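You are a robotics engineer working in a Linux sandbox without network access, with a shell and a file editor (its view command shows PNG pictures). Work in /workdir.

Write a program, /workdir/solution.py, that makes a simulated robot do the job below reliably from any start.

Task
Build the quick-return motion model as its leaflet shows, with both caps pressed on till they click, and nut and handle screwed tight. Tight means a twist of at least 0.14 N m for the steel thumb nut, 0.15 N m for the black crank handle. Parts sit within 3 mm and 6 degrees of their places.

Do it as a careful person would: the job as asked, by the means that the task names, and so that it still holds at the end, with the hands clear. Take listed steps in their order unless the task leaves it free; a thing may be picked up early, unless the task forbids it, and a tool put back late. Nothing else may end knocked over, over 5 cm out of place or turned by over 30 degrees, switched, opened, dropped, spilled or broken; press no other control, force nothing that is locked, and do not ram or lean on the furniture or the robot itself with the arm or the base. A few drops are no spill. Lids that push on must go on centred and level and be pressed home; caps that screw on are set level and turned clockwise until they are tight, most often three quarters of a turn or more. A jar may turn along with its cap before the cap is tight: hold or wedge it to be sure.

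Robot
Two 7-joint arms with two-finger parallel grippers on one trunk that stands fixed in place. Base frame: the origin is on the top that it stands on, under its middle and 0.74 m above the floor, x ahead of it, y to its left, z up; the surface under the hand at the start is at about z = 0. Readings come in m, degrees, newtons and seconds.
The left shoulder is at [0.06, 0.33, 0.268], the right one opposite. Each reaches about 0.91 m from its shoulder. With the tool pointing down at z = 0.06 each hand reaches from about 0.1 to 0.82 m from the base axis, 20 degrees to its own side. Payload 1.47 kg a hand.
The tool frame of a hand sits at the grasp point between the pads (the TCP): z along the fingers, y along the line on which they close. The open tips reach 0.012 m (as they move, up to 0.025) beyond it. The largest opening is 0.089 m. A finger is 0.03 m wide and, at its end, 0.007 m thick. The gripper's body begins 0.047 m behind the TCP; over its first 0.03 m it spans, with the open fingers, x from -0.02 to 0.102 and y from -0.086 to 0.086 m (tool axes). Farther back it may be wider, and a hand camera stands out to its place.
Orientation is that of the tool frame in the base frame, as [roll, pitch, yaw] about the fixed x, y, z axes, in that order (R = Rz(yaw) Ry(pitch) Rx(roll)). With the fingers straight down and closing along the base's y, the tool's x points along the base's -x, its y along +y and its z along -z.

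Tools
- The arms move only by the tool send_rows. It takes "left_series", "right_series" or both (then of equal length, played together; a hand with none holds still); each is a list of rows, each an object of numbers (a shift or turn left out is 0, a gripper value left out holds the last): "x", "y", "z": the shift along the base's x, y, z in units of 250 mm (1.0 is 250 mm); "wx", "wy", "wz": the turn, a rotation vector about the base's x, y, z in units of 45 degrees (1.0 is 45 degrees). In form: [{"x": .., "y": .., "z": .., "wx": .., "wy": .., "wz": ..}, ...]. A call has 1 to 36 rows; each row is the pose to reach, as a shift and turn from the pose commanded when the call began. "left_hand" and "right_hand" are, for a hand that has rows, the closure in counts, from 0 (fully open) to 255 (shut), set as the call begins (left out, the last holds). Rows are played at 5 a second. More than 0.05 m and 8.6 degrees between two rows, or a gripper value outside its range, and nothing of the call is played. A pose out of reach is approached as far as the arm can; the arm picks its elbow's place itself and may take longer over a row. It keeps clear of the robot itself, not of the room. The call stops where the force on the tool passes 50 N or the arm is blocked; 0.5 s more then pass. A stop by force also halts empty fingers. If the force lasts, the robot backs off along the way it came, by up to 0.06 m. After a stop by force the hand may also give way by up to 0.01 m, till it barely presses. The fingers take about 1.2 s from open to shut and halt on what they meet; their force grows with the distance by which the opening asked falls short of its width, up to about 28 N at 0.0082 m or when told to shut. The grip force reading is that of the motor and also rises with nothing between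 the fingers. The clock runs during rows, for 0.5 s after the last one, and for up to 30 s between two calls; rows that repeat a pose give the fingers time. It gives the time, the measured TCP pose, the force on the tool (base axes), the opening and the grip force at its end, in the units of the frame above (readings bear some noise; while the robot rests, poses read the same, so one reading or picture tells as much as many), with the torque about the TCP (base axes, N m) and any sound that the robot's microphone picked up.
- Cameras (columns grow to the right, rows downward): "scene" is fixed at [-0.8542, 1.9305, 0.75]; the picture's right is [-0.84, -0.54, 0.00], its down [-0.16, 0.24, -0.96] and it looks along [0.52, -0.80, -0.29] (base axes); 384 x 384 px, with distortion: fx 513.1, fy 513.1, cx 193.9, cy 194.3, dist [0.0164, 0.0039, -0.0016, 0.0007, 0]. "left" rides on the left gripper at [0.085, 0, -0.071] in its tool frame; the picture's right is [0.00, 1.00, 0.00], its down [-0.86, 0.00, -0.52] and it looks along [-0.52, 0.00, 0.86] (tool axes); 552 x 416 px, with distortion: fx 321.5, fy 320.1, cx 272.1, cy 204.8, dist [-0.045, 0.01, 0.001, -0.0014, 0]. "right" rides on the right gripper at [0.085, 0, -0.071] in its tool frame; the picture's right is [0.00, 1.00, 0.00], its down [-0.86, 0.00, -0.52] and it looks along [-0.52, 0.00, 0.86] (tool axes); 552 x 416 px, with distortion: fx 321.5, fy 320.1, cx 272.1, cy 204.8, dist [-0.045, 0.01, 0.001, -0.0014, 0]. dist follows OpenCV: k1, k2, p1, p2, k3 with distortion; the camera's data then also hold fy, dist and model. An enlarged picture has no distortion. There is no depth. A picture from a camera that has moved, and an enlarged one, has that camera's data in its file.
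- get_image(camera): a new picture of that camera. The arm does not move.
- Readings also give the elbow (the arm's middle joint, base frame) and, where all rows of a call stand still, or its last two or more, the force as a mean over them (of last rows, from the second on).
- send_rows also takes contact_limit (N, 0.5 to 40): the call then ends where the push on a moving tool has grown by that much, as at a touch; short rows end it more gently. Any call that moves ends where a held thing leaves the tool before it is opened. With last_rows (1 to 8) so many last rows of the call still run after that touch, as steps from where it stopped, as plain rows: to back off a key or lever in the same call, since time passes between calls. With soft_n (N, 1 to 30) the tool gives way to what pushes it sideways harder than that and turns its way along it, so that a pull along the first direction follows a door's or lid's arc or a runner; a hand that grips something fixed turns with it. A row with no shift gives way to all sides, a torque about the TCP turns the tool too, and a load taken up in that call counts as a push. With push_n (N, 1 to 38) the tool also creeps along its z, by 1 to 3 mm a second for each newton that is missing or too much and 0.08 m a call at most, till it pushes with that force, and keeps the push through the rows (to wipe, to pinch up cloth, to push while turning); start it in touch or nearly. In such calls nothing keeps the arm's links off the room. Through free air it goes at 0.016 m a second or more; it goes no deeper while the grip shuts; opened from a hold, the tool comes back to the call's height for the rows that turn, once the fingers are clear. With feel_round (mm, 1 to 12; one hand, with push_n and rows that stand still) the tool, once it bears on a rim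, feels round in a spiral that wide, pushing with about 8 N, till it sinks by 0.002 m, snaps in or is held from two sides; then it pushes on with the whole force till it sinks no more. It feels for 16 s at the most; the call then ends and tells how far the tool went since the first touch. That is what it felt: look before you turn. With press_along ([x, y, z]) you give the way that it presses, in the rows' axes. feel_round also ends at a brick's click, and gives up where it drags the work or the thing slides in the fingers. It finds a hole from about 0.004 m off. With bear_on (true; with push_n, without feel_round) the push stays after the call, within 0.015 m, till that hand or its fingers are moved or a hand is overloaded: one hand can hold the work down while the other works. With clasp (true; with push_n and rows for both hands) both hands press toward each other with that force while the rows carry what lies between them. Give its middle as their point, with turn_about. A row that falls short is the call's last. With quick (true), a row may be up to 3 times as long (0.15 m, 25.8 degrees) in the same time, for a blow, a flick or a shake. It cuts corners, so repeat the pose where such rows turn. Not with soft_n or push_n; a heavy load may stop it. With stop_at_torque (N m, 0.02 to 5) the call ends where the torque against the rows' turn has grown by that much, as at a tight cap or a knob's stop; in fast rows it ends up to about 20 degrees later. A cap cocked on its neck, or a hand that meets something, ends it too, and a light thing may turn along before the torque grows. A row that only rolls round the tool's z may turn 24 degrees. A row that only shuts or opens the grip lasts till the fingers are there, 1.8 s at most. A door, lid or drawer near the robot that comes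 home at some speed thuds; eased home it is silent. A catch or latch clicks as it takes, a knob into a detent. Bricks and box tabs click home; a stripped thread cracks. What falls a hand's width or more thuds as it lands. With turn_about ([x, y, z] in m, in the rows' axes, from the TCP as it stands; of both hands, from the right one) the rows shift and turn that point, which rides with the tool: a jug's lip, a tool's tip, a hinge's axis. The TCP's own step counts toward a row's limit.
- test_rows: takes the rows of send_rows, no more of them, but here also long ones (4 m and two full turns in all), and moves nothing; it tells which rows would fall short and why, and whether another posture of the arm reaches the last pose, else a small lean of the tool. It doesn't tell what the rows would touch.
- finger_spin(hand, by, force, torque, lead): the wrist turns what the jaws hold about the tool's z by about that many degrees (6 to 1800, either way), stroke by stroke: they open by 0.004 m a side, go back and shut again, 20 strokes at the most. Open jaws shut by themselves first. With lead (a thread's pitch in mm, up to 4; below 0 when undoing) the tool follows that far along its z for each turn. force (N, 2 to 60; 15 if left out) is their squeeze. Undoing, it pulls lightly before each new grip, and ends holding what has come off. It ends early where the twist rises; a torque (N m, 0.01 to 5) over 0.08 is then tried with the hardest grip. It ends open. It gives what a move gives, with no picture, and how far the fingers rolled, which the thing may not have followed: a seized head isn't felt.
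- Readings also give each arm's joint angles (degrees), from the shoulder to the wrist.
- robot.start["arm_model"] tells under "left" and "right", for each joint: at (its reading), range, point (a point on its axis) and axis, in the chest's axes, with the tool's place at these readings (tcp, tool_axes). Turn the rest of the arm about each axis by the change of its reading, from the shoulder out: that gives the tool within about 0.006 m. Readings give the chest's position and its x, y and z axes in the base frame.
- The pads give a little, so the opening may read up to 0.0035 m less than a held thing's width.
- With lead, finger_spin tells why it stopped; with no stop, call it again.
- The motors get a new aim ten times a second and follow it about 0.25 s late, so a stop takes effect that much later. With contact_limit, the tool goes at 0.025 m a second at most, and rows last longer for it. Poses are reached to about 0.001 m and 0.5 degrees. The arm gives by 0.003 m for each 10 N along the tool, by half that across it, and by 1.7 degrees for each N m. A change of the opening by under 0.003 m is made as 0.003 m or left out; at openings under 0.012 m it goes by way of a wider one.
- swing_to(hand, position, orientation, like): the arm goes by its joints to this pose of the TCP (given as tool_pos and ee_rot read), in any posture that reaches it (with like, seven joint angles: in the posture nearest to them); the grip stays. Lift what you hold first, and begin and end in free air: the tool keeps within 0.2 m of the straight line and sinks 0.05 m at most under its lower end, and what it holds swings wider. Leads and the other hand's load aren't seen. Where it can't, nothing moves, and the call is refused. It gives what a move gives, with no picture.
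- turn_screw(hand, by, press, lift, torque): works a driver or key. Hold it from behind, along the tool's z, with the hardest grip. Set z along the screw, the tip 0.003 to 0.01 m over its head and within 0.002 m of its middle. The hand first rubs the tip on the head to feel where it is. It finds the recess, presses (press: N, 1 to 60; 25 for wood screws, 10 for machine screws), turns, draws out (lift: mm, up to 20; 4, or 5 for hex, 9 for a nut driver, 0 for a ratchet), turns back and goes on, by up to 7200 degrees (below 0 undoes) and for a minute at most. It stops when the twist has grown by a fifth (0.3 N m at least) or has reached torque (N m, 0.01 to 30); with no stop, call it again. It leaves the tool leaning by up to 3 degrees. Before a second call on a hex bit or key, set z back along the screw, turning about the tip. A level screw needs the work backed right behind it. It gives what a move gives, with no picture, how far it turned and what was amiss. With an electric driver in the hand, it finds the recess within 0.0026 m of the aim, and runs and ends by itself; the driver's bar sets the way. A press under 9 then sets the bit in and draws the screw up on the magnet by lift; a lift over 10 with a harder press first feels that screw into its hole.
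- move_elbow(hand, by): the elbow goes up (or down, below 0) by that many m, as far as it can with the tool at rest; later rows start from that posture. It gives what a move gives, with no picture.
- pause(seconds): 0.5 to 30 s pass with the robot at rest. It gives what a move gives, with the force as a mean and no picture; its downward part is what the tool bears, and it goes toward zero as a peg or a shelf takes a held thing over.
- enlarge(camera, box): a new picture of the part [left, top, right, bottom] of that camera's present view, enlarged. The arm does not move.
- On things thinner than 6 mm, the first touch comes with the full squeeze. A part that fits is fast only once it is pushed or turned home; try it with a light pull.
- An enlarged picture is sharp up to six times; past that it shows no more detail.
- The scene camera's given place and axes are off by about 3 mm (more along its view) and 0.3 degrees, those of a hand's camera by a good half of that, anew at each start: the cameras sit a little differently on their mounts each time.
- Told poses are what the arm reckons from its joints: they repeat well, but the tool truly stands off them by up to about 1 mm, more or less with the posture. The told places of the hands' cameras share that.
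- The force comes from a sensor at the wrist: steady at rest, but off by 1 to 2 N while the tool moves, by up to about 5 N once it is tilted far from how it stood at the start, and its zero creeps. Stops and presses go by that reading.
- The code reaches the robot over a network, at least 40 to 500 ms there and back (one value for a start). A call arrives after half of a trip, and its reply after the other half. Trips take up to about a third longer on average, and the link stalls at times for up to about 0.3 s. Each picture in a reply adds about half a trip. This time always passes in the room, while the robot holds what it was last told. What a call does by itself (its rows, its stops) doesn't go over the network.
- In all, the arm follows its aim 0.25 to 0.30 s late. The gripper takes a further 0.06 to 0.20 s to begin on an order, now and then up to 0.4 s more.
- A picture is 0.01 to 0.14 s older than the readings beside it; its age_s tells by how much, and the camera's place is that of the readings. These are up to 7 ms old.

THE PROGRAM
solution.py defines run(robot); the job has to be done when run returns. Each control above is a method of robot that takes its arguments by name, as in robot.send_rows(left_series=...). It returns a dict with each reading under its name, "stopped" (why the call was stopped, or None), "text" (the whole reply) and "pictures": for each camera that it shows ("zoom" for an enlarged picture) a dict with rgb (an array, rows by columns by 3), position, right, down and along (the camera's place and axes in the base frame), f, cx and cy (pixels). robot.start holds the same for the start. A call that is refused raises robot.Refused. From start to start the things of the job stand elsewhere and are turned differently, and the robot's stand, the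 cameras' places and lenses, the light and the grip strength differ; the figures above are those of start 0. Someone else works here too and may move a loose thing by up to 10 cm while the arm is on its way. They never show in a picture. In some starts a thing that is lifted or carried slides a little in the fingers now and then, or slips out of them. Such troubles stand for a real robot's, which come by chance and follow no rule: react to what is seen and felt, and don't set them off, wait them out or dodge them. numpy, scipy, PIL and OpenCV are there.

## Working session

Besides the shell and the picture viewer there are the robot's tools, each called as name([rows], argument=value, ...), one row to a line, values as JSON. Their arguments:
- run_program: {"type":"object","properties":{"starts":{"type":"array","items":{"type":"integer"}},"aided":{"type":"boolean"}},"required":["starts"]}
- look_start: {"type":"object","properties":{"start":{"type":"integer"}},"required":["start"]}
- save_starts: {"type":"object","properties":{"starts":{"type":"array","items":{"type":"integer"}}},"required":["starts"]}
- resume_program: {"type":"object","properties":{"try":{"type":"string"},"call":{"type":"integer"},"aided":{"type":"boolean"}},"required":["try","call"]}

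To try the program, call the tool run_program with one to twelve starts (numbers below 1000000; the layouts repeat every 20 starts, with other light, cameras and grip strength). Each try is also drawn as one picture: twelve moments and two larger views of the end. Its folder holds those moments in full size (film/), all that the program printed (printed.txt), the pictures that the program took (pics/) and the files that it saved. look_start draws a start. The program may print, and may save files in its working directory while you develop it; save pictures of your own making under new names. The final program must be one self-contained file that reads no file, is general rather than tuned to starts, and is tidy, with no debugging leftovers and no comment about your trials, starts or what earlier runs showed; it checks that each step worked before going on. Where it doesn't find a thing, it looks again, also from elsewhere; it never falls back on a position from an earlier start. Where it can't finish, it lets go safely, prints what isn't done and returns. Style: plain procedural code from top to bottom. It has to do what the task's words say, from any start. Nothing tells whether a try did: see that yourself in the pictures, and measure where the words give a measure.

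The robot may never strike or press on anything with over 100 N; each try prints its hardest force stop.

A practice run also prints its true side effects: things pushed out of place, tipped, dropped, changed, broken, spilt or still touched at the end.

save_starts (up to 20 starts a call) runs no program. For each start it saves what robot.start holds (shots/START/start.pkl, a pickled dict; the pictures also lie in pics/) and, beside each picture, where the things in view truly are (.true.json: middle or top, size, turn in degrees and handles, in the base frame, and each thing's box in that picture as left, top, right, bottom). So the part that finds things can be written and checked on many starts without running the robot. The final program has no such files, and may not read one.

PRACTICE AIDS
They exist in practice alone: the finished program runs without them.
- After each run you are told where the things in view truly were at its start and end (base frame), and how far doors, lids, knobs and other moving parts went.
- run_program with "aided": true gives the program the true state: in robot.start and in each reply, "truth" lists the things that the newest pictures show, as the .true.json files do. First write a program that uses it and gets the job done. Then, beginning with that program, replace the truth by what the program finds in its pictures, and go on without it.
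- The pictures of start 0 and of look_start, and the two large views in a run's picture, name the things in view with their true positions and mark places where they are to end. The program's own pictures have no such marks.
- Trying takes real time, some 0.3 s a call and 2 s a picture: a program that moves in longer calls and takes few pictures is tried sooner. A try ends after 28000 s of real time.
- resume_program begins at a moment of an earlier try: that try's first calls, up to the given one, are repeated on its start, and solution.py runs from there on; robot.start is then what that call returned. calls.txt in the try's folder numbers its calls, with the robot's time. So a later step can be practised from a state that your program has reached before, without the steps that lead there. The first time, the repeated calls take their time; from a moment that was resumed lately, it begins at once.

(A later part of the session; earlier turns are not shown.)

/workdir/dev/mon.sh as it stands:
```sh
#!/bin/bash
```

View /workdir/v/a.png

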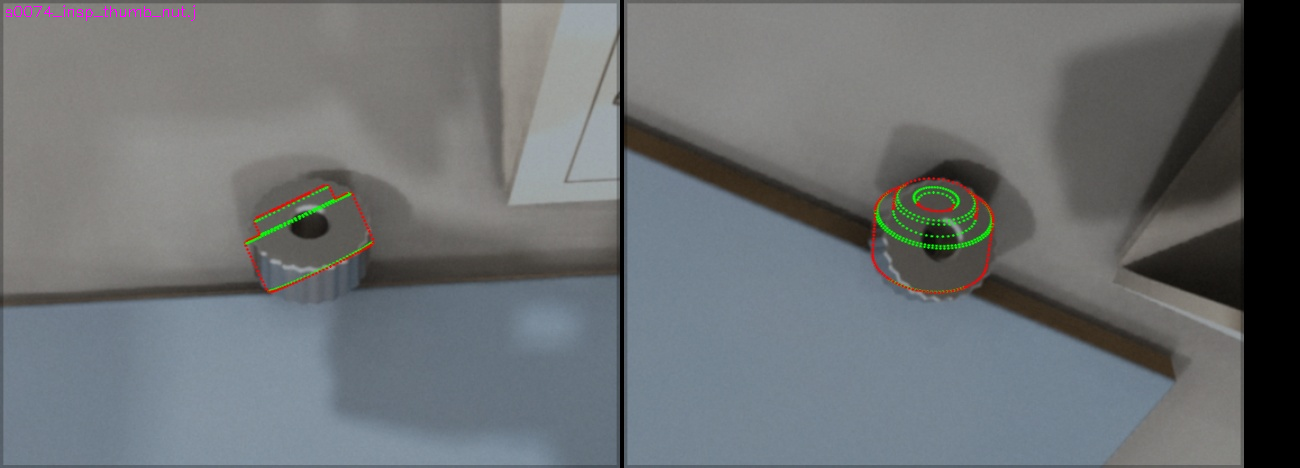

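```bash
cd /workdir; pkill -f dev/mon.sh; wc -l src/*; cat src/70_job*
```

```text
   217 src/10_geom.py
   135 src/20_parts.py
   149 src/30_fit.py
   337 src/35_search.py
   223 src/40_arm.py
   153 src/45_travel.py
   122 src/50_look.py
   230 src/55_stock.py
   208 src/60_grasp.py
   183 src/65_handle.py
   323 src/70_job.py
  2280 total


# ---------------------------------------------------------------- the seats on the motion board

def placed(cell, kind):
    return [thing for thing in cell.things if thing.placed and thing.kind is kind]


def seat_of(cell, kind, number):
    """Where the part belongs, as things now stand.

    marks: the points that decide the place; bases: the parts that carry them; depth: how far the part goes down
    from the first touch; lean: how far the tool may lean; short: how far the part may slide down by itself.
    """
    def seat(at, level, angle, marks, depth, bases=(), lean=32, short=2, proud=0):
        return Record(pose=cell.board.pose @ pose((*at, level), turn(Z, angle)), depth=depth, lean=lean, short=short,
                      marks=place(cell.board.pose, [(*spot, z) for spot, z in marks]), entry=np.zeros(3),
                      steadied=kind is LINK or (kind is CAP and number == 1), proud=proud,
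                      bases=[thing for base in bases for thing in placed(cell, base)])

    def spot_on(base, point):
        return place(inverse(cell.board.pose) @ placed(cell, base)[0].pose, point)[:2]

    if kind is WHEEL:
        return seat(AXLE, WHEEL_LEVEL, 90, [(AXLE, 33), (TIMING_HOLE, BOARD_TOP)], 16)
    if kind is PIN:
        hole = spot_on(WHEEL, (-33, 0, 8))
        result = seat(TIMING_HOLE, 8, 0, [(hole, 27), (AXLE, 37)], 19, [WHEEL], lean=47, short=13)
        result.entry = cell.board.pose[:3, :2] @ (hole - TIMING_HOLE)
        return result
    if kind is RAIL:
        x = RAIL_TRACKS[number]
        return seat((x, RAIL_MIDDLE), BOARD_TOP, 90, [((x, RAIL_MIDDLE + y), 26) for y in (-48, 48)], 12)
    if kind is DOUBLE_ARROW:
        pegs = [(np.add(ARROW_PLACE, (0, y)), 23) for y in (-22, 22)]
        return seat(ARROW_PLACE, BOARD_TOP, 90, pegs, 9, lean=47, short=4)
    if kind is CURVED_ARROW:
        return seat(AXLE, BOARD_TOP, 0, [(polar(64, angle, AXLE), 23) for angle in (-125, -80)], 9, short=4)
    if kind is NUT:
        return seat(PIVOT, 45, 0, [(PIVOT, 53)], 10, lean=8, short=0, proud=8)
    crank = spot_on(WHEEL, (CRANK, 0, 38))
    if kind is ARM:
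        return seat(PIVOT, ARM_LEVEL, heading(crank - PIVOT), [(PIVOT, 53), (crank, 53)], 20, [WHEEL])
    if kind is HANDLE:
        return seat(crank, 47, 0, [(crank, 54)], 10, [WHEEL], lean=8, short=0, proud=3)
    tip = spot_on(ARM, (ARM_LENGTH, 0, 23))
    if kind is BLOCK:
        return seat(crank, ARM_LEVEL, heading(tip - PIVOT), [(crank, 53)], 20, [WHEEL, ARM], lean=17, short=5)
    if kind is RAM:
        y = tip[1] - np.sqrt(LINK_LENGTH ** 2 - (RAM_TRACK - tip[0]) ** 2)
        return seat((RAM_TRACK, y), BOARD_TOP, 90, [(tip, 57)] + [((x, y), 30) for x in RAIL_TRACKS], 14, [ARM], short=6)
    ram = spot_on(RAM, (0, 0, 44))
    if kind is LINK:
        return seat((tip + ram) / 2, LINK_LEVEL, heading(tip - ram), [(tip, 57), (ram, 57)], 14, [ARM, RAM])
    at = (ram, tip)[number]
    return seat(at, 52, 0, [(at, 57)], 8, [(RAM, ARM)[number], LINK], lean=8, short=0, proud=2)


def refit_assembly(cell, bases, views):
    """Fits the motion board and the given parts on it to the views; tells whether they are as expected."""
    built = [thing for thing in standing(cell) if thing.placed or thing is cell.board]

    def fit_all(shift):
        poses, merits = {thing: shifted(thing.pose, shift) for thing in built}, []
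        for thing in [cell.board] + bases:
            others = [(other.kind.model, poses[other]) for other in built if other is not thing and other.placed]
            spreads = ((2, 2, 1), (0.15, 0.15, 0.5)) if thing is cell.board else ((1, 1, 0.7), (0.4, 0.4, 1.5))
            frame = refine(thing.kind.model, poses[thing], views, (2, 1, 0.5, 0.3), others, belief(poses[thing], *spreads))
            merits.append(support(thing.kind.model, frame, views, others).edges)
            change = frame @ inverse(poses[thing])
            poses.update({other: change @ poses[other] for other in (built if thing is cell.board else [thing])})
        return np.mean(merits[1:] or merits), poses

    merit, poses = fit_all(np.zeros(3))
    if merit < 0.45:
        merit, poses = max([(merit, poses)] + [fit_all(shift) for shift in (3 * X, -3 * X, 3 * Y, -3 * Y)],
                           key=lambda fit: fit[0])
    if merit > 0.25:
        for thing, frame in poses.items():
            thing.pose = frame
    return merit > 0.25


def views_of_seat(cell, hand, tool, marks, margin):
    """Two pictures of the marks from poses near the given one of the tool."""
    ahead, options = unit(tool[:3, 0] * (1, 1, 0)), []
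    points = (marks[:, None] + 6 * np.array([X, -X, Y, -Y, Z / 2, -Z])).reshape(-1, 3)
    for x, y, z in itertools.product(range(-75, 76, 25), (0, -25, 25, -45, 45, -70, 70), (20, 45, 75)):
        stop = shifted(tool, x * ahead + y * np.cross(Z, ahead) + z * Z)
        options.append((1.5 * share_in_view(hand, stop, points) - np.linalg.norm((x, y, z)) / 300, hand, stop))
    return two_views(cell, options, marks, margin, 4.5)


def find_board_again(cell):
    x, y = cell.board.pose[:2, 3]
    for spots in ([(x + 50, y - 90, 0), (x + 50, y + 90, 0)], [(380, cell.middle + y, 20) for y in (-250, 0, 250)]):
        if find_board(cell, overviews(cell, spots)):
            return True
    return False


# ---------------------------------------------------------------- fitting the parts

TIGHT, PITCH = 0.22, 1.0


def seating_now(cell, hand, seat):
    """The way to seat the part as it is held, with more leeway than when the grasp was chosen."""
    seat = Record(**{**vars(seat), "short": seat.short + 2, "lean": seat.lean + 6})
    return seating(hand, hand.load.kind, hand.in_hand, hand.grip_width, seat,
                   surroundings(standing(cell), seat.pose[:3, 3]), reach_checker(cell))


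def line_up(cell, hand, number):
    """Brings the held part to just above its seat; gives the seat and the tool's pose at it, or None."""
    def tool_at_seat():
        return seat.pose @ way.alike @ inverse(hand.in_hand)

    kind = hand.load.kind
    seat = seat_of(cell, kind, number)
    way = seating_now(cell, hand, seat)
    if way is None:
        return None
    views = views_of_seat(cell, hand, shifted(tool_at_seat(), seat.depth * Z), seat.marks, 24)
    if len(views) < 2:
        return None
    if not refit_assembly(cell, seat.bases, views):
        find_board_again(cell)
        return None
    seat = seat_of(cell, kind, number)
    above = seat.entry + (seat.depth + 5) * Z
    if not travel(cell, hand, shifted(tool_at_seat(), above + 10 * Z), tool_at_seat()):
        return None
    measure_load(cell, hand)
    way = seating_now(cell, hand, seat)
    if way is None:
        return None
    tool, seat.short = tool_at_seat(), way.short
    if turn_size(tool[:3, :3] @ hand.tool[:3, :3].T) > 3 and not travel(cell, hand, shifted(tool, above + 10 * Z), tool):
        return None
    return (seat, tool) if adjust(cell, hand, shifted(tool, above)) else None


def wiggle(cell, hand, angle):
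    """Turns the held part a little about its axis and back, pressing it lightly down."""
    axes, middle = hand.tool[:3, :3], place(hand.tool @ hand.in_hand, (0, 0, 0))
    move(cell, hand, turned_about(hand.tool, middle, turn(Z, angle)), 1, push_n=3, press_along=[0, 0, -1],
         stop_at_torque=0.08)
    move(cell, hand, turned_about(hand.tool, middle, axes @ hand.tool[:3, :3].T), 1, rest=8, push_n=4,
         press_along=[0, 0, -1])


def slide_on(cell, hand, seat, tool):
    """Lowers the held part onto its seat, feeling for it if it catches; tells whether it went on."""
    def height():
        return hand.tool[2, 3] - tool[2, 3] - seat.short - seat.proud

    if np.linalg.norm(seat.entry) > 0.4:
        if advance(cell, hand, shifted(tool, seat.entry + 13 * Z), -Z, 20, 6) > 2:
            return False
        adjust(cell, hand, shifted(tool, 13 * Z))
    advance(cell, hand, shifted(tool, (seat.short - 2) * Z), -Z, 30, 5)
    for _ in range(2):
        if height() > 2:
            press(cell, hand, 10, 10)
        if height() > 3:
            press(cell, hand, 10, 1, feel_round=3)
    for angle in (8, -8) if hand.load.kind is BLOCK else ():
        if -0.5 < height() < 4:
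            wiggle(cell, hand, angle)
    return height() < 2.5


def steady_arm(cell, hand, seat):
    """Has the other hand bear on the slotted arm beside its pivot, so that it can't tip when its far end is pressed."""
    helper, way = other_hand(cell, hand), seating_now(cell, hand, seat)
    joints = reach(cell, hand, seat.pose @ way.alike @ inverse(hand.in_hand), hand.width, spare=SPARE)
    angle = None if joints is None else steadying(hand, joints, helper, bearing_postures(cell, helper))
    if angle is None or not travel(cell, helper, bearing_pose(cell, angle, HOVER), bearing_pose(cell, angle, 0), 1):
        return False
    if not refit_assembly(cell, [], [look(cell, helper, place(cell.board.pose, [(*PIVOT, 40)]), 50, 3.5)]):
        find_board_again(cell)
        return False
    set_fingers(cell, helper, 0)
    helper.bearing = True
    if not adjust(cell, helper, bearing_pose(cell, angle, 30)):
        return False
    advance(cell, helper, bearing_pose(cell, angle, -2), -Z, 14, 8)
    press(cell, helper, 38, 12, bear_on=True)
    return abs(helper.tool[2, 3] - bearing_pose(cell, angle, 0)[2, 3]) < 3


def press_on(cell, hand, seat):
    """Presses on the top of a cap with the finger tips till it clicks; tells whether it did."""
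    top = pose(place(seat.pose, (0, 0, 13)) + finger_tip(0) * Z, pointing_down(heading(hand.tool[:3, 0])))
    move(cell, hand, shifted(hand.tool, 28 * Z), 5)
    set_fingers(cell, hand, 0)
    if adjust(cell, hand, shifted(top, 10 * Z)):
        advance(cell, hand, shifted(top, -2 * Z), -Z, 14, 4)
        for force in (8, 12, 16, 20, 25, 30, 36):
            if "snap" not in cell.heard:
                press(cell, hand, force, 8)
    return "snap" in cell.heard


def screw_on(cell, hand, level):
    """Turns the held nut or handle down to about the level of the tool; tells whether it got tight."""
    release(hand)
    for _ in range(6):
        reply = take_readings(cell, cell.robot.finger_spin(hand=hand.name, by=1800, force=25, torque=TIGHT, lead=PITCH))
        if reply["stopped"] or hand.tool[2, 3] < level - 3:
            return "torque" in str(reply["stopped"])
    return False


def true_pose(cell, thing, frame, views):
    """The pose of a part on the model that the views bear out best, from the given one upward, and its merit."""
    model = thing.kind.model
    others = [(other.kind.model, other.pose) for other in standing(cell) if other.placed and other is not thing]
    guesses = [shifted(frame, rise * Z) for rise in (0, 4, 8, 13)]
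    if model.radius > 30:
        guesses += [turned_about(frame, place(frame, (end, *model.centre[1:])), turn(frame[:3, 1], side * 450 / model.radius))
                    for end, side in zip(model.bounds[:, 0], (-0.5, 0.5))]
    fits = [refine(model, guess, views, (2, 1, 0.5, 0.3), others, belief(guess, (2, 2, 2), (2, 2, 3))) for guess in guesses]
    merits = [support(model, fit, views, others).edges - 0.03 * (number > 0) for number, fit in enumerate(fits)]
    return fits[np.argmax(merits)], max(merits)


def check_seated(cell, hand, thing, seat):
    """Looks whether the part sits on its seat, and notes where it is."""
    model, thing.placed = thing.kind.model, False
    views = views_of_seat(cell, hand, shifted(hand.tool, -45 * Z), place(seat.pose, thing.kind.cloud[::len(thing.kind.cloud) // 9]), 8)
    if len(views) == 2:
        others = [(other.kind.model, other.pose) for other in standing(cell) if other.placed]
        thing.pose, merit = true_pose(cell, thing, seat.pose, views)
        thing.placed = merit > 0.3 and same_pose(thing.kind, thing.pose, seat.pose, 2.8, 5 if thing.kind.spins else 10)
    if thing.placed:
        thing.pose = refine(model, seat.pose, views, (2, 1, 0.5, 0.3), others, belief(seat.pose, (1.5, 1.5, 0.1), (0.1, 0.1, 2)))
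    return thing.placed


def attach(cell, hand, number):
    """Puts the held part on, makes it fast and lets go; gives its seat, or None if it didn't go on."""
    kind, aim = hand.load.kind, line_up(cell, hand, number)
    if aim is None:
        return None
    seat, tool = aim
    cell.heard = ""
    if not slide_on(cell, hand, seat, tool) and "snap" not in cell.heard:
        move(cell, hand, shifted(hand.tool, (seat.depth + 20) * Z), 4)
        measure_load(cell, hand)
        return None
    seat.fast = kind not in (NUT, HANDLE) or screw_on(cell, hand, tool[2, 3])
    let_go(cell, hand, hand.grip_width + RELEASE)
    if kind is CAP:
        seat.fast = press_on(cell, hand, seat)
    lift_off(cell, hand)
    return seat


def install(cell, hand, number):
    """Fits the held part, with the other hand's help where it is needed, and notes whether it sits as it should."""
    thing, helper = hand.load, other_hand(cell, hand)
    seat = seat_of(cell, thing.kind, number)
    seat = attach(cell, hand, number) if not seat.steadied or steady_arm(cell, hand, seat) else None
    if helper.bearing:
        lift_off(cell, helper)
    thing.placed = seat is not None and check_seated(cell, hand, thing, seat) and seat.fast


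def fetch(cell, thing, seat):
    """Finds the part and picks it up, or shifts it if it can't be picked up; tells whether there is still hope."""
    if not locate(cell, thing):
        return False
    thing.placed = thing.kind not in (CAP, NUT, HANDLE) and same_pose(thing.kind, thing.pose, seat.pose, 2.2, 5)
    plan = None if thing.placed else plan_pick(cell, thing, seat)
    if plan is None:
        return thing.placed or shove(cell, thing)
    if grip(cell, thing, plan):
        lift(cell, plan.hand)
    return True


def next_move(cell, thing, number):
    """Does what the part's state calls for; tells whether there is still hope of fitting it."""
    hand, seat = holder_of(cell, thing), seat_of(cell, thing.kind, number)
    if hand is None:
        return fetch(cell, thing, seat)
    if seating_now(cell, hand, seat) is not None:
        install(cell, hand, number)
    elif abs(hand.in_hand[1, 2]) < 0.5 or not hand_over(cell, hand, seat):
        put_down(cell, hand)
    return True


def fit_part(cell, kind, number):
    """Fetches a part of the kind and fits it, trying again after a mishap; tells whether it is fitted."""
    thing = min((thing for thing in cell.things if thing.kind is kind and not thing.placed),
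                key=lambda thing: thing.pose is None)
    for attempt in range(24):
        for hand in cell.hands if attempt % 6 == 0 else ():
            hand.shunned.clear()
        try:
            if not next_move(cell, thing, number) or thing.placed:
                break
        except Slip:
            clear_after_slip(cell, thing)
    return thing.placed


STEPS = ((WHEEL, 0), (PIN, 0), (ARM, 0), (BLOCK, 0), (RAIL, 0), (RAIL, 1), (RAM, 0), (LINK, 0), (CAP, 0), (CAP, 1),
         (HANDLE, 0), (NUT, 0), (DOUBLE_ARROW, 0), (CURVED_ARROW, 0))


def run(robot):
    cell = new_cell(robot)
    if not take_stock(cell):
        print("Not done: the motion board was not found.")
        return
    for kind, number in STEPS:
        if not fit_part(cell, kind, number):
            print("Not done: the", kind.name)
            return
```

```bash
cd /workdir; cat src/65_handle*
```

```text
# ---------------------------------------------------------------- picking up and putting down

SHOVE = 26.0


def adjust(cell, hand, goal):
    """A small, exact move by the joints."""
    joints = posture(hand, goal, near=hand.joints, slack=1)
    return joints is not None and follow(cell, hand, [(goal, joints)])


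def advance(cell, hand, goal, way, slow, force):
    """Goes along the way till level with the goal, the last slow mm gently, or till the force is met.

    It tells how much is left.
    """
    def left():
        return (goal[:3, 3] - hand.tool[:3, 3]) @ way

    if left() < slow + 3 or not move(cell, hand, shifted(hand.tool, (left() - slow) * way), 4, contact_limit=force)["stopped"]:
        move(cell, hand, shifted(hand.tool, left() * way), 1, contact_limit=force)
    return left()


def press(cell, hand, force, rows, **options):
    """Pushes straight down with the force for so many rows."""
    return move(cell, hand, hand.tool, rest=rows - 1, push_n=force, press_along=[0, 0, -1], **options)


def let_go(cell, hand, width):
    release(hand)
    set_fingers(cell, hand, width)


def withdraw(cell, hand, distance=HOVER):
    move(cell, hand, hand.tool @ pose((0, 0, -distance)), 12)


def lift_off(cell, hand):
    """Raises the empty hand clear of what it has touched, and opens it."""
    hand.bearing = False
    move(cell, hand, shifted(hand.tool, 25 * Z), 5)
    move(cell, hand, hand.tool @ BACK, 15, width=OPEN, rest=2)


def clear_after_slip(cell, thing):
    """Frees the hands after the part has slipped out; it counts as lying where it was last held."""
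    if not over_model(standing(cell), middle_of(thing)[None])[0] or middle_of(thing)[2] > 80:
        thing.pose = shifted(thing.pose, -Z * height_over_floor(standing(cell), thing.kind, thing.pose))
    for hand in cell.hands:
        if hand.tool[2, 3] < 110:
            lift_off(cell, hand)
        elif hand.width < OPEN - 5:
            set_fingers(cell, hand, OPEN)


def measure_load(cell, hand):
    """Measures from a picture how the part sits between the fingers.

    One picture tells little about distance, so a part that isn't where it was gripped is taken to have slid down.
    """
    model, width = hand.load.kind.model, round(hand.width)
    points = place(hand.in_hand, hand.load.kind.cloud[::10])
    view = photograph(cell, hand, place(hand.tool, points[np.abs(points[:, 0]) < 80]), 8, 4.5)
    view.camera, view.covers = hand.mount, [(finger_model(width), FINGER_FRAME)]
    for box in hand_boxes(width)[2:8]:
        blank_out(view, box_corners(box), 1)
    down = unit(-hand.tool[2, :3] * (1, 0, 1))

    def fit_from(guess, reaches, shifts, turns):
        prior = belief(hand.gripped, shifts, turns, np.c_[np.cross(Y, down), Y, down])
        frame = refine(model, guess, [view], reaches, prior=prior)
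        return support(model, frame, [view]).edges, frame

    merit, best = fit_from(hand.in_hand, (1.2, 0.6, 0.35, 0.25), (0.6, 0.2, 1.2), (0.7, 1.5, 0.7))
    pads = Z * (finger_tip(width) - 5)
    for drop, pitch in itertools.product((0, 2.5, 5, 9), (-12, 0, 12) if merit < 0.45 else (0,)):
        guess = shifted(turned_about(hand.gripped, pads, turn(Y, pitch)), drop * down)
        other, frame = fit_from(guess, (2.5, 1.2, 0.6, 0.35, 0.25), (0.5 + model.radius / 30, 0.3, 5), (1.5, 8, 1.5))
        if other > merit + 0.05:
            merit, best = other - 0.04, frame
    hand.in_hand = best


def grip(cell, thing, plan):
    """Closes the fingers on the part as planned; tells whether they hold it."""
    hand, model = plan.hand, thing.kind.model
    if not travel(cell, hand, thing.pose @ plan.frame @ BACK, thing.pose @ plan.frame, plan.opening):
        return False
    points = place(thing.pose, thing.kind.cloud[::10])
    view = look(cell, hand, points[np.linalg.norm(points - hand.tool[:3, 3], axis=1) < 110], 10, 4)
    frame = refine(model, thing.pose, [view], (2.5, 1.2, 0.6, 0.3), prior=belief(thing.pose, (2, 2, 0.4), (1, 1, 2)))
    if support(model, frame, [view]).edges < 0.25:
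        return False
    thing.pose, goal = frame, frame @ plan.frame
    set_fingers(cell, hand, plan.opening)
    left = advance(cell, hand, goal, goal[:3, 2], 6, 5) if adjust(cell, hand, goal @ BACK) else HOVER
    if left < 3:
        if abs(hand.force[2]) > 2.5:
            withdraw(cell, hand, 1)
        missed = place(inverse(hand.tool), goal[:3, 3]) * (1, 0, 1)
        set_fingers(cell, hand, 0)
        if -5 < hand.width - plan.width < 2:
            hand.load, hand.grip_width, hand.squeezed = thing, plan.width, hand.width
            hand.in_hand = hand.gripped = pose(missed) @ inverse(plan.frame)
            return True
        set_fingers(cell, hand, plan.opening)
    withdraw(cell, hand)
    set_fingers(cell, hand, OPEN)
    return False


def lift(cell, hand):
    move(cell, hand, shifted(hand.tool, 25 * Z), 3)
    move(cell, hand, shifted(hand.tool, 55 * Z), 12)
    measure_load(cell, hand)


def hand_over(cell, giver, seat):
    """Passes a part that is held by its top and bottom faces to the other hand; tells whether that hand got it."""
    thing = giver.load
    way = offering(giver, thing.kind, giver.in_hand, giver.grip_width, reach_checker(cell))
    if way is None or not travel(cell, giver, way.tool):
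        return False
    release(giver)
    giver.bearing = True
    plan = plan_pick(cell, thing, seat)
    taken = plan is not None and grip(cell, thing, plan)
    giver.bearing = False
    if not taken:
        giver.load = thing
        return False
    set_fingers(cell, giver, giver.grip_width + 30)
    withdraw(cell, giver, 80)
    set_fingers(cell, giver, OPEN)
    lift(cell, plan.hand)
    return True


def shove(cell, thing):
    """Pushes a part that no grasp suits a little way along, to where it has more room; tells whether it could."""
    others, centre = [other for other in standing(cell) if other is not thing], middle_of(thing)
    points, clutter = place(thing.pose, thing.kind.cloud[::3]), clutter_map(cell, others)
    around, floors, options = surroundings(others, centre), floor_under(others, points), []
    for angle, hand, side in itertools.product(range(0, 360, 20), cell.hands, (90, -90)):
        way, level = turn(Z, angle) @ X, floors.max() + 2.5
        local = (points - centre) @ turn(Z, angle)
        behind = local[np.abs(local[:, 1]) < 17, 0].min() - 16
        first = pose(centre * (1, 1, 0) + behind * way + (level + finger_tip(0)) * Z, pointing_down(angle + side))
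        if floor_under(others, points + SHOVE * way).max() <= floors.min():
            rooms = [clutter.query((points + share * SHOVE * way)[:, :2])[0].min() for share in (0, 0.5, 1)]
            merit = min(rooms[2], 25) - 10 * (rooms[1] < rooms[0] - 1) - 5 * wrist_cost(hand, first)
            options.append((merit, hand, first, shifted(first, (SHOVE + 9) * way)))
    for _, hand, first, last in sorted(options, key=lambda option: -option[0]):
        if all(hand_gap(around, tool, 0, 1) > 1.5 and reach(cell, hand, tool, 0) is not None for tool in (first, last)) \
                and travel(cell, hand, first @ BACK, first, 1):
            set_fingers(cell, hand, 0)
            if advance(cell, hand, first, -Z, 6, 5) < 2:
                move(cell, hand, last, 3, contact_limit=12)
                thing.pose = shifted(thing.pose, unit(last[:3, 3] - first[:3, 3]) * SHOVE)
            lift_off(cell, hand)
            return True
    return False


def put_down(cell, hand):
    """Puts the held part down on a free spot, turned toward upright as far as the hand can; tells whether it could."""
    thing, width, can_reach = hand.load, hand.grip_width, reach_checker(cell)
    spot = free_spot(cell, thing)
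    around = surroundings(standing(cell), spot)
    for tilt in (0, 90, 180)[thing.kind is PIN:]:
        for alike in thing.kind.alike[::len(thing.kind.alike) // 2] if thing.kind.flips else [np.eye(4)]:
            way = laying(hand, thing.kind, hand.in_hand @ alike, width, tilt, spot, around, can_reach)
            if way is not None and travel(cell, hand, shifted(way.tool, HOVER * Z), way.tool):
                advance(cell, hand, way.tool, -Z, 8, 4)
                let_go(cell, hand, width + 12)
                move(cell, hand, shifted(hand.tool, 8 * Z), 3)
                withdraw(cell, hand)
                set_fingers(cell, hand, OPEN)
                return True
    return False
```

```bash
cd /workdir; cat src/40_arm* src/45_travel*
```

```text
# ---------------------------------------------------------------- the arms and the room

OPEN, APART = 88.9, 24.0
LENS = np.array([85.0, 0.0, -70.5])
SIGHT = unit([-0.517, 0.0, 0.856])
MAST = np.array([[(-110, -50, -9), (50, 50, 52)], [(-110, -38, 52), (38, 38, 91)], [(-110, -22, 91), (69, 22, 105)],
                 [(-220, -25, 105), (12, 25, 900)]], float)
MAST_BAR = np.array(list(itertools.product((17, 30, 43, 56, 69), range(-22, 23, 11), (91, 105))), float)
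CORNERS = np.array(list(itertools.product((False, True), repeat=3)))


class Slip(Exception):
    """A part has left the fingers unasked."""


def pointing_down(yaw, lean=0.0):
    """Tool axes with the camera on the side given by yaw; a positive lean turns the camera's view downward."""
    return turn(Z, yaw) @ turn(Y, -lean) @ np.diag([1.0, -1.0, -1.0])


def finger_tip(width):
    """How far the finger tips reach beyond the tool point at this opening."""
    return np.sqrt(55.0 ** 2 - (width / 2 - 9) ** 2) - 29.5


@functools.cache
def hand_boxes(width):
    """The hand as boxes (low corner, high corner) in the tool's frame; the first two are the pads."""
    tip, gap = finger_tip(width), width / 2
    finger = [[(-15.5, gap, tip - 40), (15.5, gap + 7, tip)],
              [(-8, gap + 7, tip - 42), (8, gap + 14, tip - 9)],
              [(-14, gap, tip - 55), (14, gap + 22, tip - 39)],
              [(-7, 30, -88), (7, 54 + 0.38 * width, tip - 52)]]
    boxes = [np.sort(np.array(box, float) * (1, side, 1), axis=0) for box in finger for side in (1, -1)]
    return np.array(boxes + [[(-25, -52, -80), (25, 52, -46)], [(-38, -52, -175), (38, 52, -80)],
                             [(-56, -17, -119), (-28, 17, -81)], [(76, -13, -99), (112, 13, -63)],
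                             [(30, -6, -124), (80, 6, -86)]])


def box_corners(boxes):
    return np.where(CORNERS, boxes[..., 1:, :], boxes[..., :1, :])


def box_gaps(boxes, points):
    """The distance from each point to the nearest box; negative inside one."""
    beyond = np.maximum(boxes[:, None, 0] - points, points - boxes[:, None, 1])
    return (np.linalg.norm(np.maximum(beyond, 0), axis=2) + np.minimum(beyond.max(2), 0)).min(0)


def new_hand(name, start):
    chain, chest = start["arm_model"][name], np.array(start["chest position"]) * 1000
    return Record(name=name, zero=np.array(chain["at"]), limits=np.array(chain["range"]), axes=unit(chain["axis"]),
                  points=np.array(chain["point"]) * 1000 + chest, outward=1 if name == "left" else -1,
                  home=pose(np.array(chain["tcp"]) * 1000 + chest,
                            Rotation.from_matrix(np.transpose(chain["tool_axes"])).as_matrix()),
                  focal=start["pictures"][name]["f"],
                  centre=(start["pictures"][name]["cx"], start["pictures"][name]["cy"]), load=None, tint=np.ones(3),
                  calibrated=False, bearing=False, shunned=[],
                  mount=pose(LENS, np.c_[Y, np.cross(SIGHT, Y), SIGHT]))


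def other_hand(cell, hand):
    return cell.hands[hand is cell.hands[0]]


def release(hand):
    """Counts the held part as left where it is."""
    if hand.load is not None:
        hand.load.pose, hand.load = hand.tool @ hand.in_hand, None


def take_readings(cell, reply):
    for hand in cell.hands:
        hand.tool = pose(np.array(reply[hand.name + "_tool_pos"]) * 1000,
                         Rotation.from_euler("xyz", reply[hand.name + "_ee_rot"], degrees=True).as_matrix())
        hand.joints = np.array(reply[hand.name + "_joint angles"])
        hand.width = reply[hand.name + "_gripper_width"] * 1000
        hand.force = np.array(reply[hand.name + "_contact_force"])
        hand.moment = np.array(reply[hand.name + "_moment"])
    cell.heard += str(reply.get("heard", ""))
    for hand in cell.hands:
        if hand.load is not None and abs(hand.width - hand.squeezed) > 4:
            release(hand)
            raise Slip
    return reply


def arm_chain(hand, joints):
    """The tool's pose, and a point on and the direction of each joint's axis."""
    links = np.tile(np.eye(4), (7, 1, 1))
    links[:, :3, :3] = turn(hand.axes, joints - hand.zero)
    links[:, :3, 3] = hand.points - np.einsum("kij,kj->ki", links[:, :3, :3], hand.points)
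    links = np.array(list(itertools.accumulate(links, np.matmul)))
    return (links[-1] @ hand.home, np.einsum("kij,kj->ki", links[:, :3, :3], hand.points) + links[:, :3, 3],
            np.einsum("kij,kj->ki", links[:, :3, :3], hand.axes))


def posture(hand, goal, twist=0.0, near=None, slack=6.0):
    """Joint angles that reach the goal with the upper arm twisted as given, slack within their limits, or None."""
    if near is None:
        bearing = -hand.outward * heading(place(goal, (0, 0, -247)) - hand.points[0])
        roll = bearing + hand.outward * heading(goal[:3, 0] - goal[:3, 2] * goal[2, 0])
        near = np.array([bearing - 0.8 * twist, 0, twist, 110, 0, 70, roll])
    joints, moving = np.array(near, float), [0, 1, 3, 4, 5, 6]
    for _ in range(16):
        tool, points, axes = arm_chain(hand, joints)
        miss = np.append(goal[:3, 3] - tool[:3, 3], 300 * cv2.Rodrigues(goal[:3, :3] @ tool[:3, :3].T)[0])
        if np.linalg.norm(miss) < 0.3:
            joints = (joints + 180) % 360 - 180
            room = np.minimum(joints - hand.limits[:, 0], hand.limits[:, 1] - joints)
            return joints if room.min() > slack else None
        effect = np.vstack([np.einsum("kij,kj->ik", cross_matrix(axes), tool[:3, 3] - points), 300 * axes.T])[:, moving]
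        step = np.degrees(np.linalg.solve(effect.T @ effect + 60 * np.eye(6), effect.T @ miss))
        joints[moving] += step / max(1, np.abs(step).max() / 25)
    return None


def arm_balls(hand, joints):
    """Centres and radii of balls that fill the arm from the shoulder to the gripper, and the tool's pose."""
    tool, points, _ = arm_chain(hand, joints)
    spine = np.array([points[1], points[2], points[3], points[4], points[6], place(tool, (0, 0, -110))])
    centres, index, _ = spread(spine[:-1], spine[1:], 40)
    return centres, np.array([85.0, 80.0, 80.0, 60.0, 52.0])[index], tool


def hand_points(hand, tool, width):
    """Corners of the hand and points of what it holds."""
    points = box_corners(hand_boxes(round(width))).reshape(-1, 3)
    if hand.load is not None:
        points = np.vstack([points, place(hand.in_hand, hand.load.kind.cloud[::25])])
    return place(tool, points)


def room_gap(cell, hand, joints, width):
    """How far the arm stays from the table and the things on it, the walls, the shelf, the mast and the arms' bases."""
    centres, radii, tool = arm_balls(hand, joints)
    extras = hand_points(hand, tool, width)
    points, sizes = np.vstack([centres, extras]), np.r_[radii, np.zeros(len(extras))]
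    walls = np.array([[(735, -2e3, -9), (2e3, 2e3, 2e3)], [(-2e3, -2e3, -9), (2e3, cell.wall, 2e3)],
                      [(490, -2e3, 640), (2e3, 2e3, 2e3)]])
    leaflet = np.array([[(0, -cell.leaflet_reach, 0), (150, cell.leaflet_reach, 300)]])
    gaps = np.min([box_gaps(walls, points), box_gaps(MAST, place(inverse(cell.mast), points)),
                   box_gaps(leaflet, place(inverse(cell.leaflet @ pose(axes=turn(Y, LEAFLET_LEAN))), points)),
                   np.linalg.norm(points - other_hand(cell, hand).points[0], axis=1) - 95], axis=0)
    feet = np.array([arm.points[0] * (1, 1, 0) + (0, 0, z) for arm in cell.hands for z in range(20, 280, 40)])
    own = np.linalg.norm(points[len(centres) - 4:, None] - feet, axis=2).min(1) - 52 - sizes[len(centres) - 4:]
    bar = box_gaps(hand_boxes(round(width)), place(inverse(tool) @ cell.mast, MAST_BAR))
    low = centres[:, 2] - radii < 75
    things = [(box_gaps(thing.kind.model.bounds[None], place(inverse(thing.pose), centres[low])) - radii[low]).min()
              for thing in (standing(cell) if low.any() else ())]
    return min((gaps - sizes).min(), own.min(), bar.min(), (centres[:, 2] - radii).min() - 20, *things)


def arms_gap(hand, joints, other, other_joints):
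    """How far the two arms beyond their shoulders, and what they hold, stay from each other."""
    balls = []
    for arm, angles in ((hand, joints), (other, other_joints)):
        centres, radii, tool = arm_balls(arm, angles)
        extras = hand_points(arm, tool, arm.width)[::3]
        balls.append((np.vstack([centres[3:], extras]), np.r_[np.minimum(radii[3:], 60), np.full(len(extras), 12.0)]))
    (mine, my_radii), (theirs, their_radii) = balls
    return (np.linalg.norm(mine[:, None] - theirs, axis=2) - my_radii[:, None] - their_radii).min()


def reach(cell, hand, goal, width, margin=6.0, spare=0.0, stops=()):
    """Joint angles for the goal that keep the margin from the room and let the wrist turn by spare, or None.

    The same posture has to serve at the stops nearby: rows of (tool pose, opening).
    """
    def has_room(joints, opening):
        return (joints is not None and room_gap(cell, hand, joints, opening) > margin
                and not (other.bearing and arms_gap(hand, joints, other, other.joints) < APART))

    if np.linalg.norm(place(goal, (0, 0, -247)) - hand.points[0]) > 720:
        return None
    other = other_hand(cell, hand)
    close = np.linalg.norm(goal[:3, 3] - hand.tool[:3, 3]) < 160 and turn_size(goal[:3, :3] @ hand.tool[:3, :3].T) < 25
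    for twist in [None] * int(close) + [0, 35, -35, 70, -70]:
        joints = posture(hand, goal, near=hand.joints) if twist is None else posture(hand, goal, twist)
        if joints is None or abs(joints[6]) > 171 - spare or any(np.abs(joints - bad).max() < 8 for bad in hand.shunned):
            continue
        if has_room(joints, width) and all(has_room(posture(hand, stop, near=joints), opening) for stop, opening in stops):
            return joints
    return None


def rows_along(poses, origin):
    """Poses as rows of send_rows: shifts and turns from the origin."""
    rows = []
    for frame in poses:
        shift = (frame[:3, 3] - origin[:3, 3]) / 250
        rotation = Rotation.from_matrix(frame[:3, :3] @ origin[:3, :3].T).as_rotvec(degrees=True) / 45
        rows.append(dict(zip(("x", "y", "z", "wx", "wy", "wz"), map(float, np.r_[shift, rotation]))))
    return rows


def between(first, last, share):
    rotation = Rotation.from_matrix(last[:3, :3] @ first[:3, :3].T).as_rotvec()
    return pose(first[:3, 3] + share * (last[:3, 3] - first[:3, 3]),
                Rotation.from_rotvec(share * rotation).as_matrix() @ first[:3, :3])


def move(cell, hand, goal, step=30.0, width=None, rest=0, **options):
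    """Moves the tool in a straight line, step mm a row; the fingers go to the width as it starts."""
    origin = hand.tool
    count = max(np.linalg.norm(goal[:3, 3] - origin[:3, 3]) / step, turn_size(goal[:3, :3] @ origin[:3, :3].T) / min(step, 7))
    count = int(np.clip(np.ceil(count), 1, 36 - rest))
    rows = rows_along([between(origin, goal, (i + 1) / count) for i in range(count)] + [goal] * rest, origin)
    if width is not None:
        options[hand.name + "_hand"] = int(np.clip(round(255 * (1 - width / OPEN)), 0, 255))
    return take_readings(cell, cell.robot.send_rows(**{hand.name + "_series": rows}, **options))


def set_fingers(cell, hand, width):
    return move(cell, hand, hand.tool, width=width)


def swing(cell, hand, goal, joints):
    angles = Rotation.from_matrix(goal[:3, :3]).as_euler("xyz", degrees=True)
    return take_readings(cell, cell.robot.swing_to(hand=hand.name, position=(goal[:3, 3] / 1000).tolist(),
                                                   orientation=angles.tolist(), like=joints.tolist()))
# ---------------------------------------------------------------- getting about

ASIDE = ((0, 110, 70), (90, 60, 110), (40, 240, 140))
PARKING = ((400, 340, 320), (350, 500, 320), (220, 620, 320), (330, 340, 440), (60, 700, 330), (470, 400, 420))


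def standing(cell):
    """The things whose place is known and that no hand holds."""
    return [thing for thing in cell.things if thing.pose is not None and all(thing is not h.load for h in cell.hands)]


def surroundings(things, near=None):
    """What a hand must not touch, all or near a point: points on the things, and the boards as slabs."""
    points = np.vstack([np.zeros((0, 3))] + [place(thing.pose, thing.kind.cloud) for thing in things])
    return Record(points=points if near is None else points[np.linalg.norm(points - near, axis=1) < 190],
                  slabs=[(inverse(thing.pose), thing.kind.slab[None]) for thing in things if thing.kind.slab is not None])


def boxes_gap(around, frame, boxes):
    """How far boxes in the frame stay from the table and the surroundings; 10 stands for more."""
    corners = place(frame, box_corners(boxes).reshape(-1, 3))
    gap = min([10.0, corners[:, 2].min()] + [box_gaps(slab, place(back, corners)).min() for back, slab in around.slabs])
    points = place(inverse(frame), around.points[around.points[:, 2] > corners[:, 2].min() - gap])
    for group in (boxes[:6], boxes[6:]):
        if gap > 0 and len(group):
            near = points[((points > group[:, 0].min(0) - gap) & (points < group[:, 1].max(0) + gap)).all(1)]
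            gap = min(gap, box_gaps(group, near).min(initial=gap))
    return gap


def hand_gap(around, tool, width, margin=0.0):
    """How far the hand stays from the surroundings when it is grown sideways by the margin."""
    return boxes_gap(around, tool, hand_boxes(round(width)) + np.array([[-margin, -margin, 0], [margin, margin, 0]]))


def is_free(around, hand, tool, margin):
    """Whether the hand and what it holds keep the margin from the surroundings."""
    if hand.load is not None:
        frame, kind = tool @ hand.in_hand, hand.load.kind
        lowest = place(frame, kind.cloud[::10])[:, 2].min()
        points = place(inverse(frame), around.points[around.points[:, 2] > lowest - margin])
        if lowest < BOARD_TOP + margin or inside(kind.model.bodies, points, 2.9).any():
            return False
    return hand_gap(around, tool, hand.width) > margin


def steps_between(first, last):
    count = 2 + int(np.abs((last - first) * (1, 1, 1, 1, 0.5, 0.5, 0.5)).max() / 3)
    return np.linspace(first, last, count + 1)[1:]


def way_is_clear(cell, hand, around, first, last):
    """Whether the arm can go by its joints from one posture to the other, past the other arm if that has to stay."""
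    other, top = other_hand(cell, hand), around.points[:, 2].max(initial=60) + 20
    margin = min(4.0, room_gap(cell, hand, hand.joints, hand.width) - 1)
    for joints in steps_between(first, last):
        tool = arm_chain(hand, joints)[0]
        if room_gap(cell, hand, joints, hand.width) < margin or \
                (other.bearing and arms_gap(hand, joints, other, other.joints) < APART / 2) or \
                (hand_points(hand, tool, hand.width)[:, 2].min() < top and not is_free(around, hand, tool, 3)):
            return False
    return True


def detours(hand, tool, joints):
    """Stops above the pose and toward the arm's own side, in the same posture, as lists of (tool pose, joint angles)."""
    lowest = hand_points(hand, tool, hand.width)[:, 2].min()
    shifts = [(level - lowest) * Z for level in (110, 200, 290) if level > lowest + 10]
    vias = [shifted(tool, shift) for shift in shifts + [(x, y * hand.outward, z) for x, y, z in ASIDE]]
    stops = [(via, posture(hand, via, near=joints)) for via in vias]
    return [[]] + [[stop] for stop in stops if stop[1] is not None]


def routes(cell, hand, goal, joints):
    """Clear ways to the goal, the most direct first, as lists of (tool pose, joint angles)."""
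    around = surroundings(standing(cell))

    @functools.cache
    def is_clear(first, last):
        return way_is_clear(cell, hand, around, np.array(first), np.array(last))

    def ways():
        yield []
        leaves, comes = detours(hand, hand.tool, hand.joints), detours(hand, goal, joints)
        for i, k in sorted(itertools.product(range(len(leaves)), range(len(comes))), key=sum)[1:]:
            yield leaves[i] + comes[k]
        for (x, y, z), yaw in itertools.product(((370, 150, 260), (380, 300, 380)), (0, 70, -70)):
            station = pose((x, y * hand.outward, z), pointing_down(yaw))
            for leave, come in itertools.product(leaves[:3], comes[:3]):
                yield leave + [(station, posture(hand, station))] + come

    for vias in ways():
        postures = [hand.joints] + [angles for _, angles in vias] + [joints]
        if all(angles is not None for angles in postures) and \
                all(is_clear(tuple(a), tuple(b)) for a, b in zip(postures, postures[1:])):
            yield vias + [(goal, joints)]


def postures_along(hand, way):
    stops = [hand.joints] + [joints for _, joints in way]
    return [joints for a, b in zip(stops, stops[1:]) for joints in steps_between(a, b)[::-2]]


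def make_room(cell, hand, postures):
    """Parks the other arm if it is in the way of these postures; tells whether they are free."""
    other = other_hand(cell, hand)

    def gap(other_joints):
        return min(arms_gap(hand, joints, other, other_joints) for joints in postures)

    if other.bearing or gap(other.joints) > 25:
        return True
    goals = [pose((x, y * other.outward, z), pointing_down(heading((x - 60, (y - 330) * other.outward))))
             for x, y, z in PARKING]
    stops = [(goal, reach(cell, other, goal, other.width, margin=20)) for goal in goals]
    stops = [(min(gap(joints), 70), goal, joints) for goal, joints in stops if joints is not None]
    for room, goal, joints in sorted(stops, key=lambda stop: -stop[0]):
        for way in itertools.islice(routes(cell, other, goal, joints), 12 * (room > 25)):
            if min(arms_gap(other, angles, hand, hand.joints) for angles in postures_along(other, way)) > \
                    min(15, arms_gap(other, other.joints, hand, hand.joints) - 3) and follow(cell, other, way):
                return True
    return False


def follow(cell, hand, way):
    for goal, joints in way:
        try:
            if swing(cell, hand, goal, joints)["stopped"]:
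                return False
        except cell.robot.Refused:
            return False
    return np.linalg.norm(hand.tool[:3, 3] - way[-1][0][:3, 3]) < 5


def travel(cell, hand, goal, final=None, width=None):
    """Takes the tool to the goal through free air; tells whether it got there. A posture that fails is shunned.

    The posture suits the final pose, if one is given, to which the tool is to go on with that width of opening.
    """
    final, stops = (goal, []) if final is None else (final, [(goal, hand.width)])
    for _ in range(3):
        joints, began = reach(cell, hand, final, width or hand.width, stops=stops), hand.joints
        if joints is None:
            break
        for way in itertools.islice(routes(cell, hand, goal, posture(hand, goal, near=joints)), 6):
            if make_room(cell, hand, postures_along(hand, way)) and follow(cell, hand, way):
                return True
            if np.abs(hand.joints - began).max() > 1:
                break
        hand.shunned.append(joints)
    return False
```

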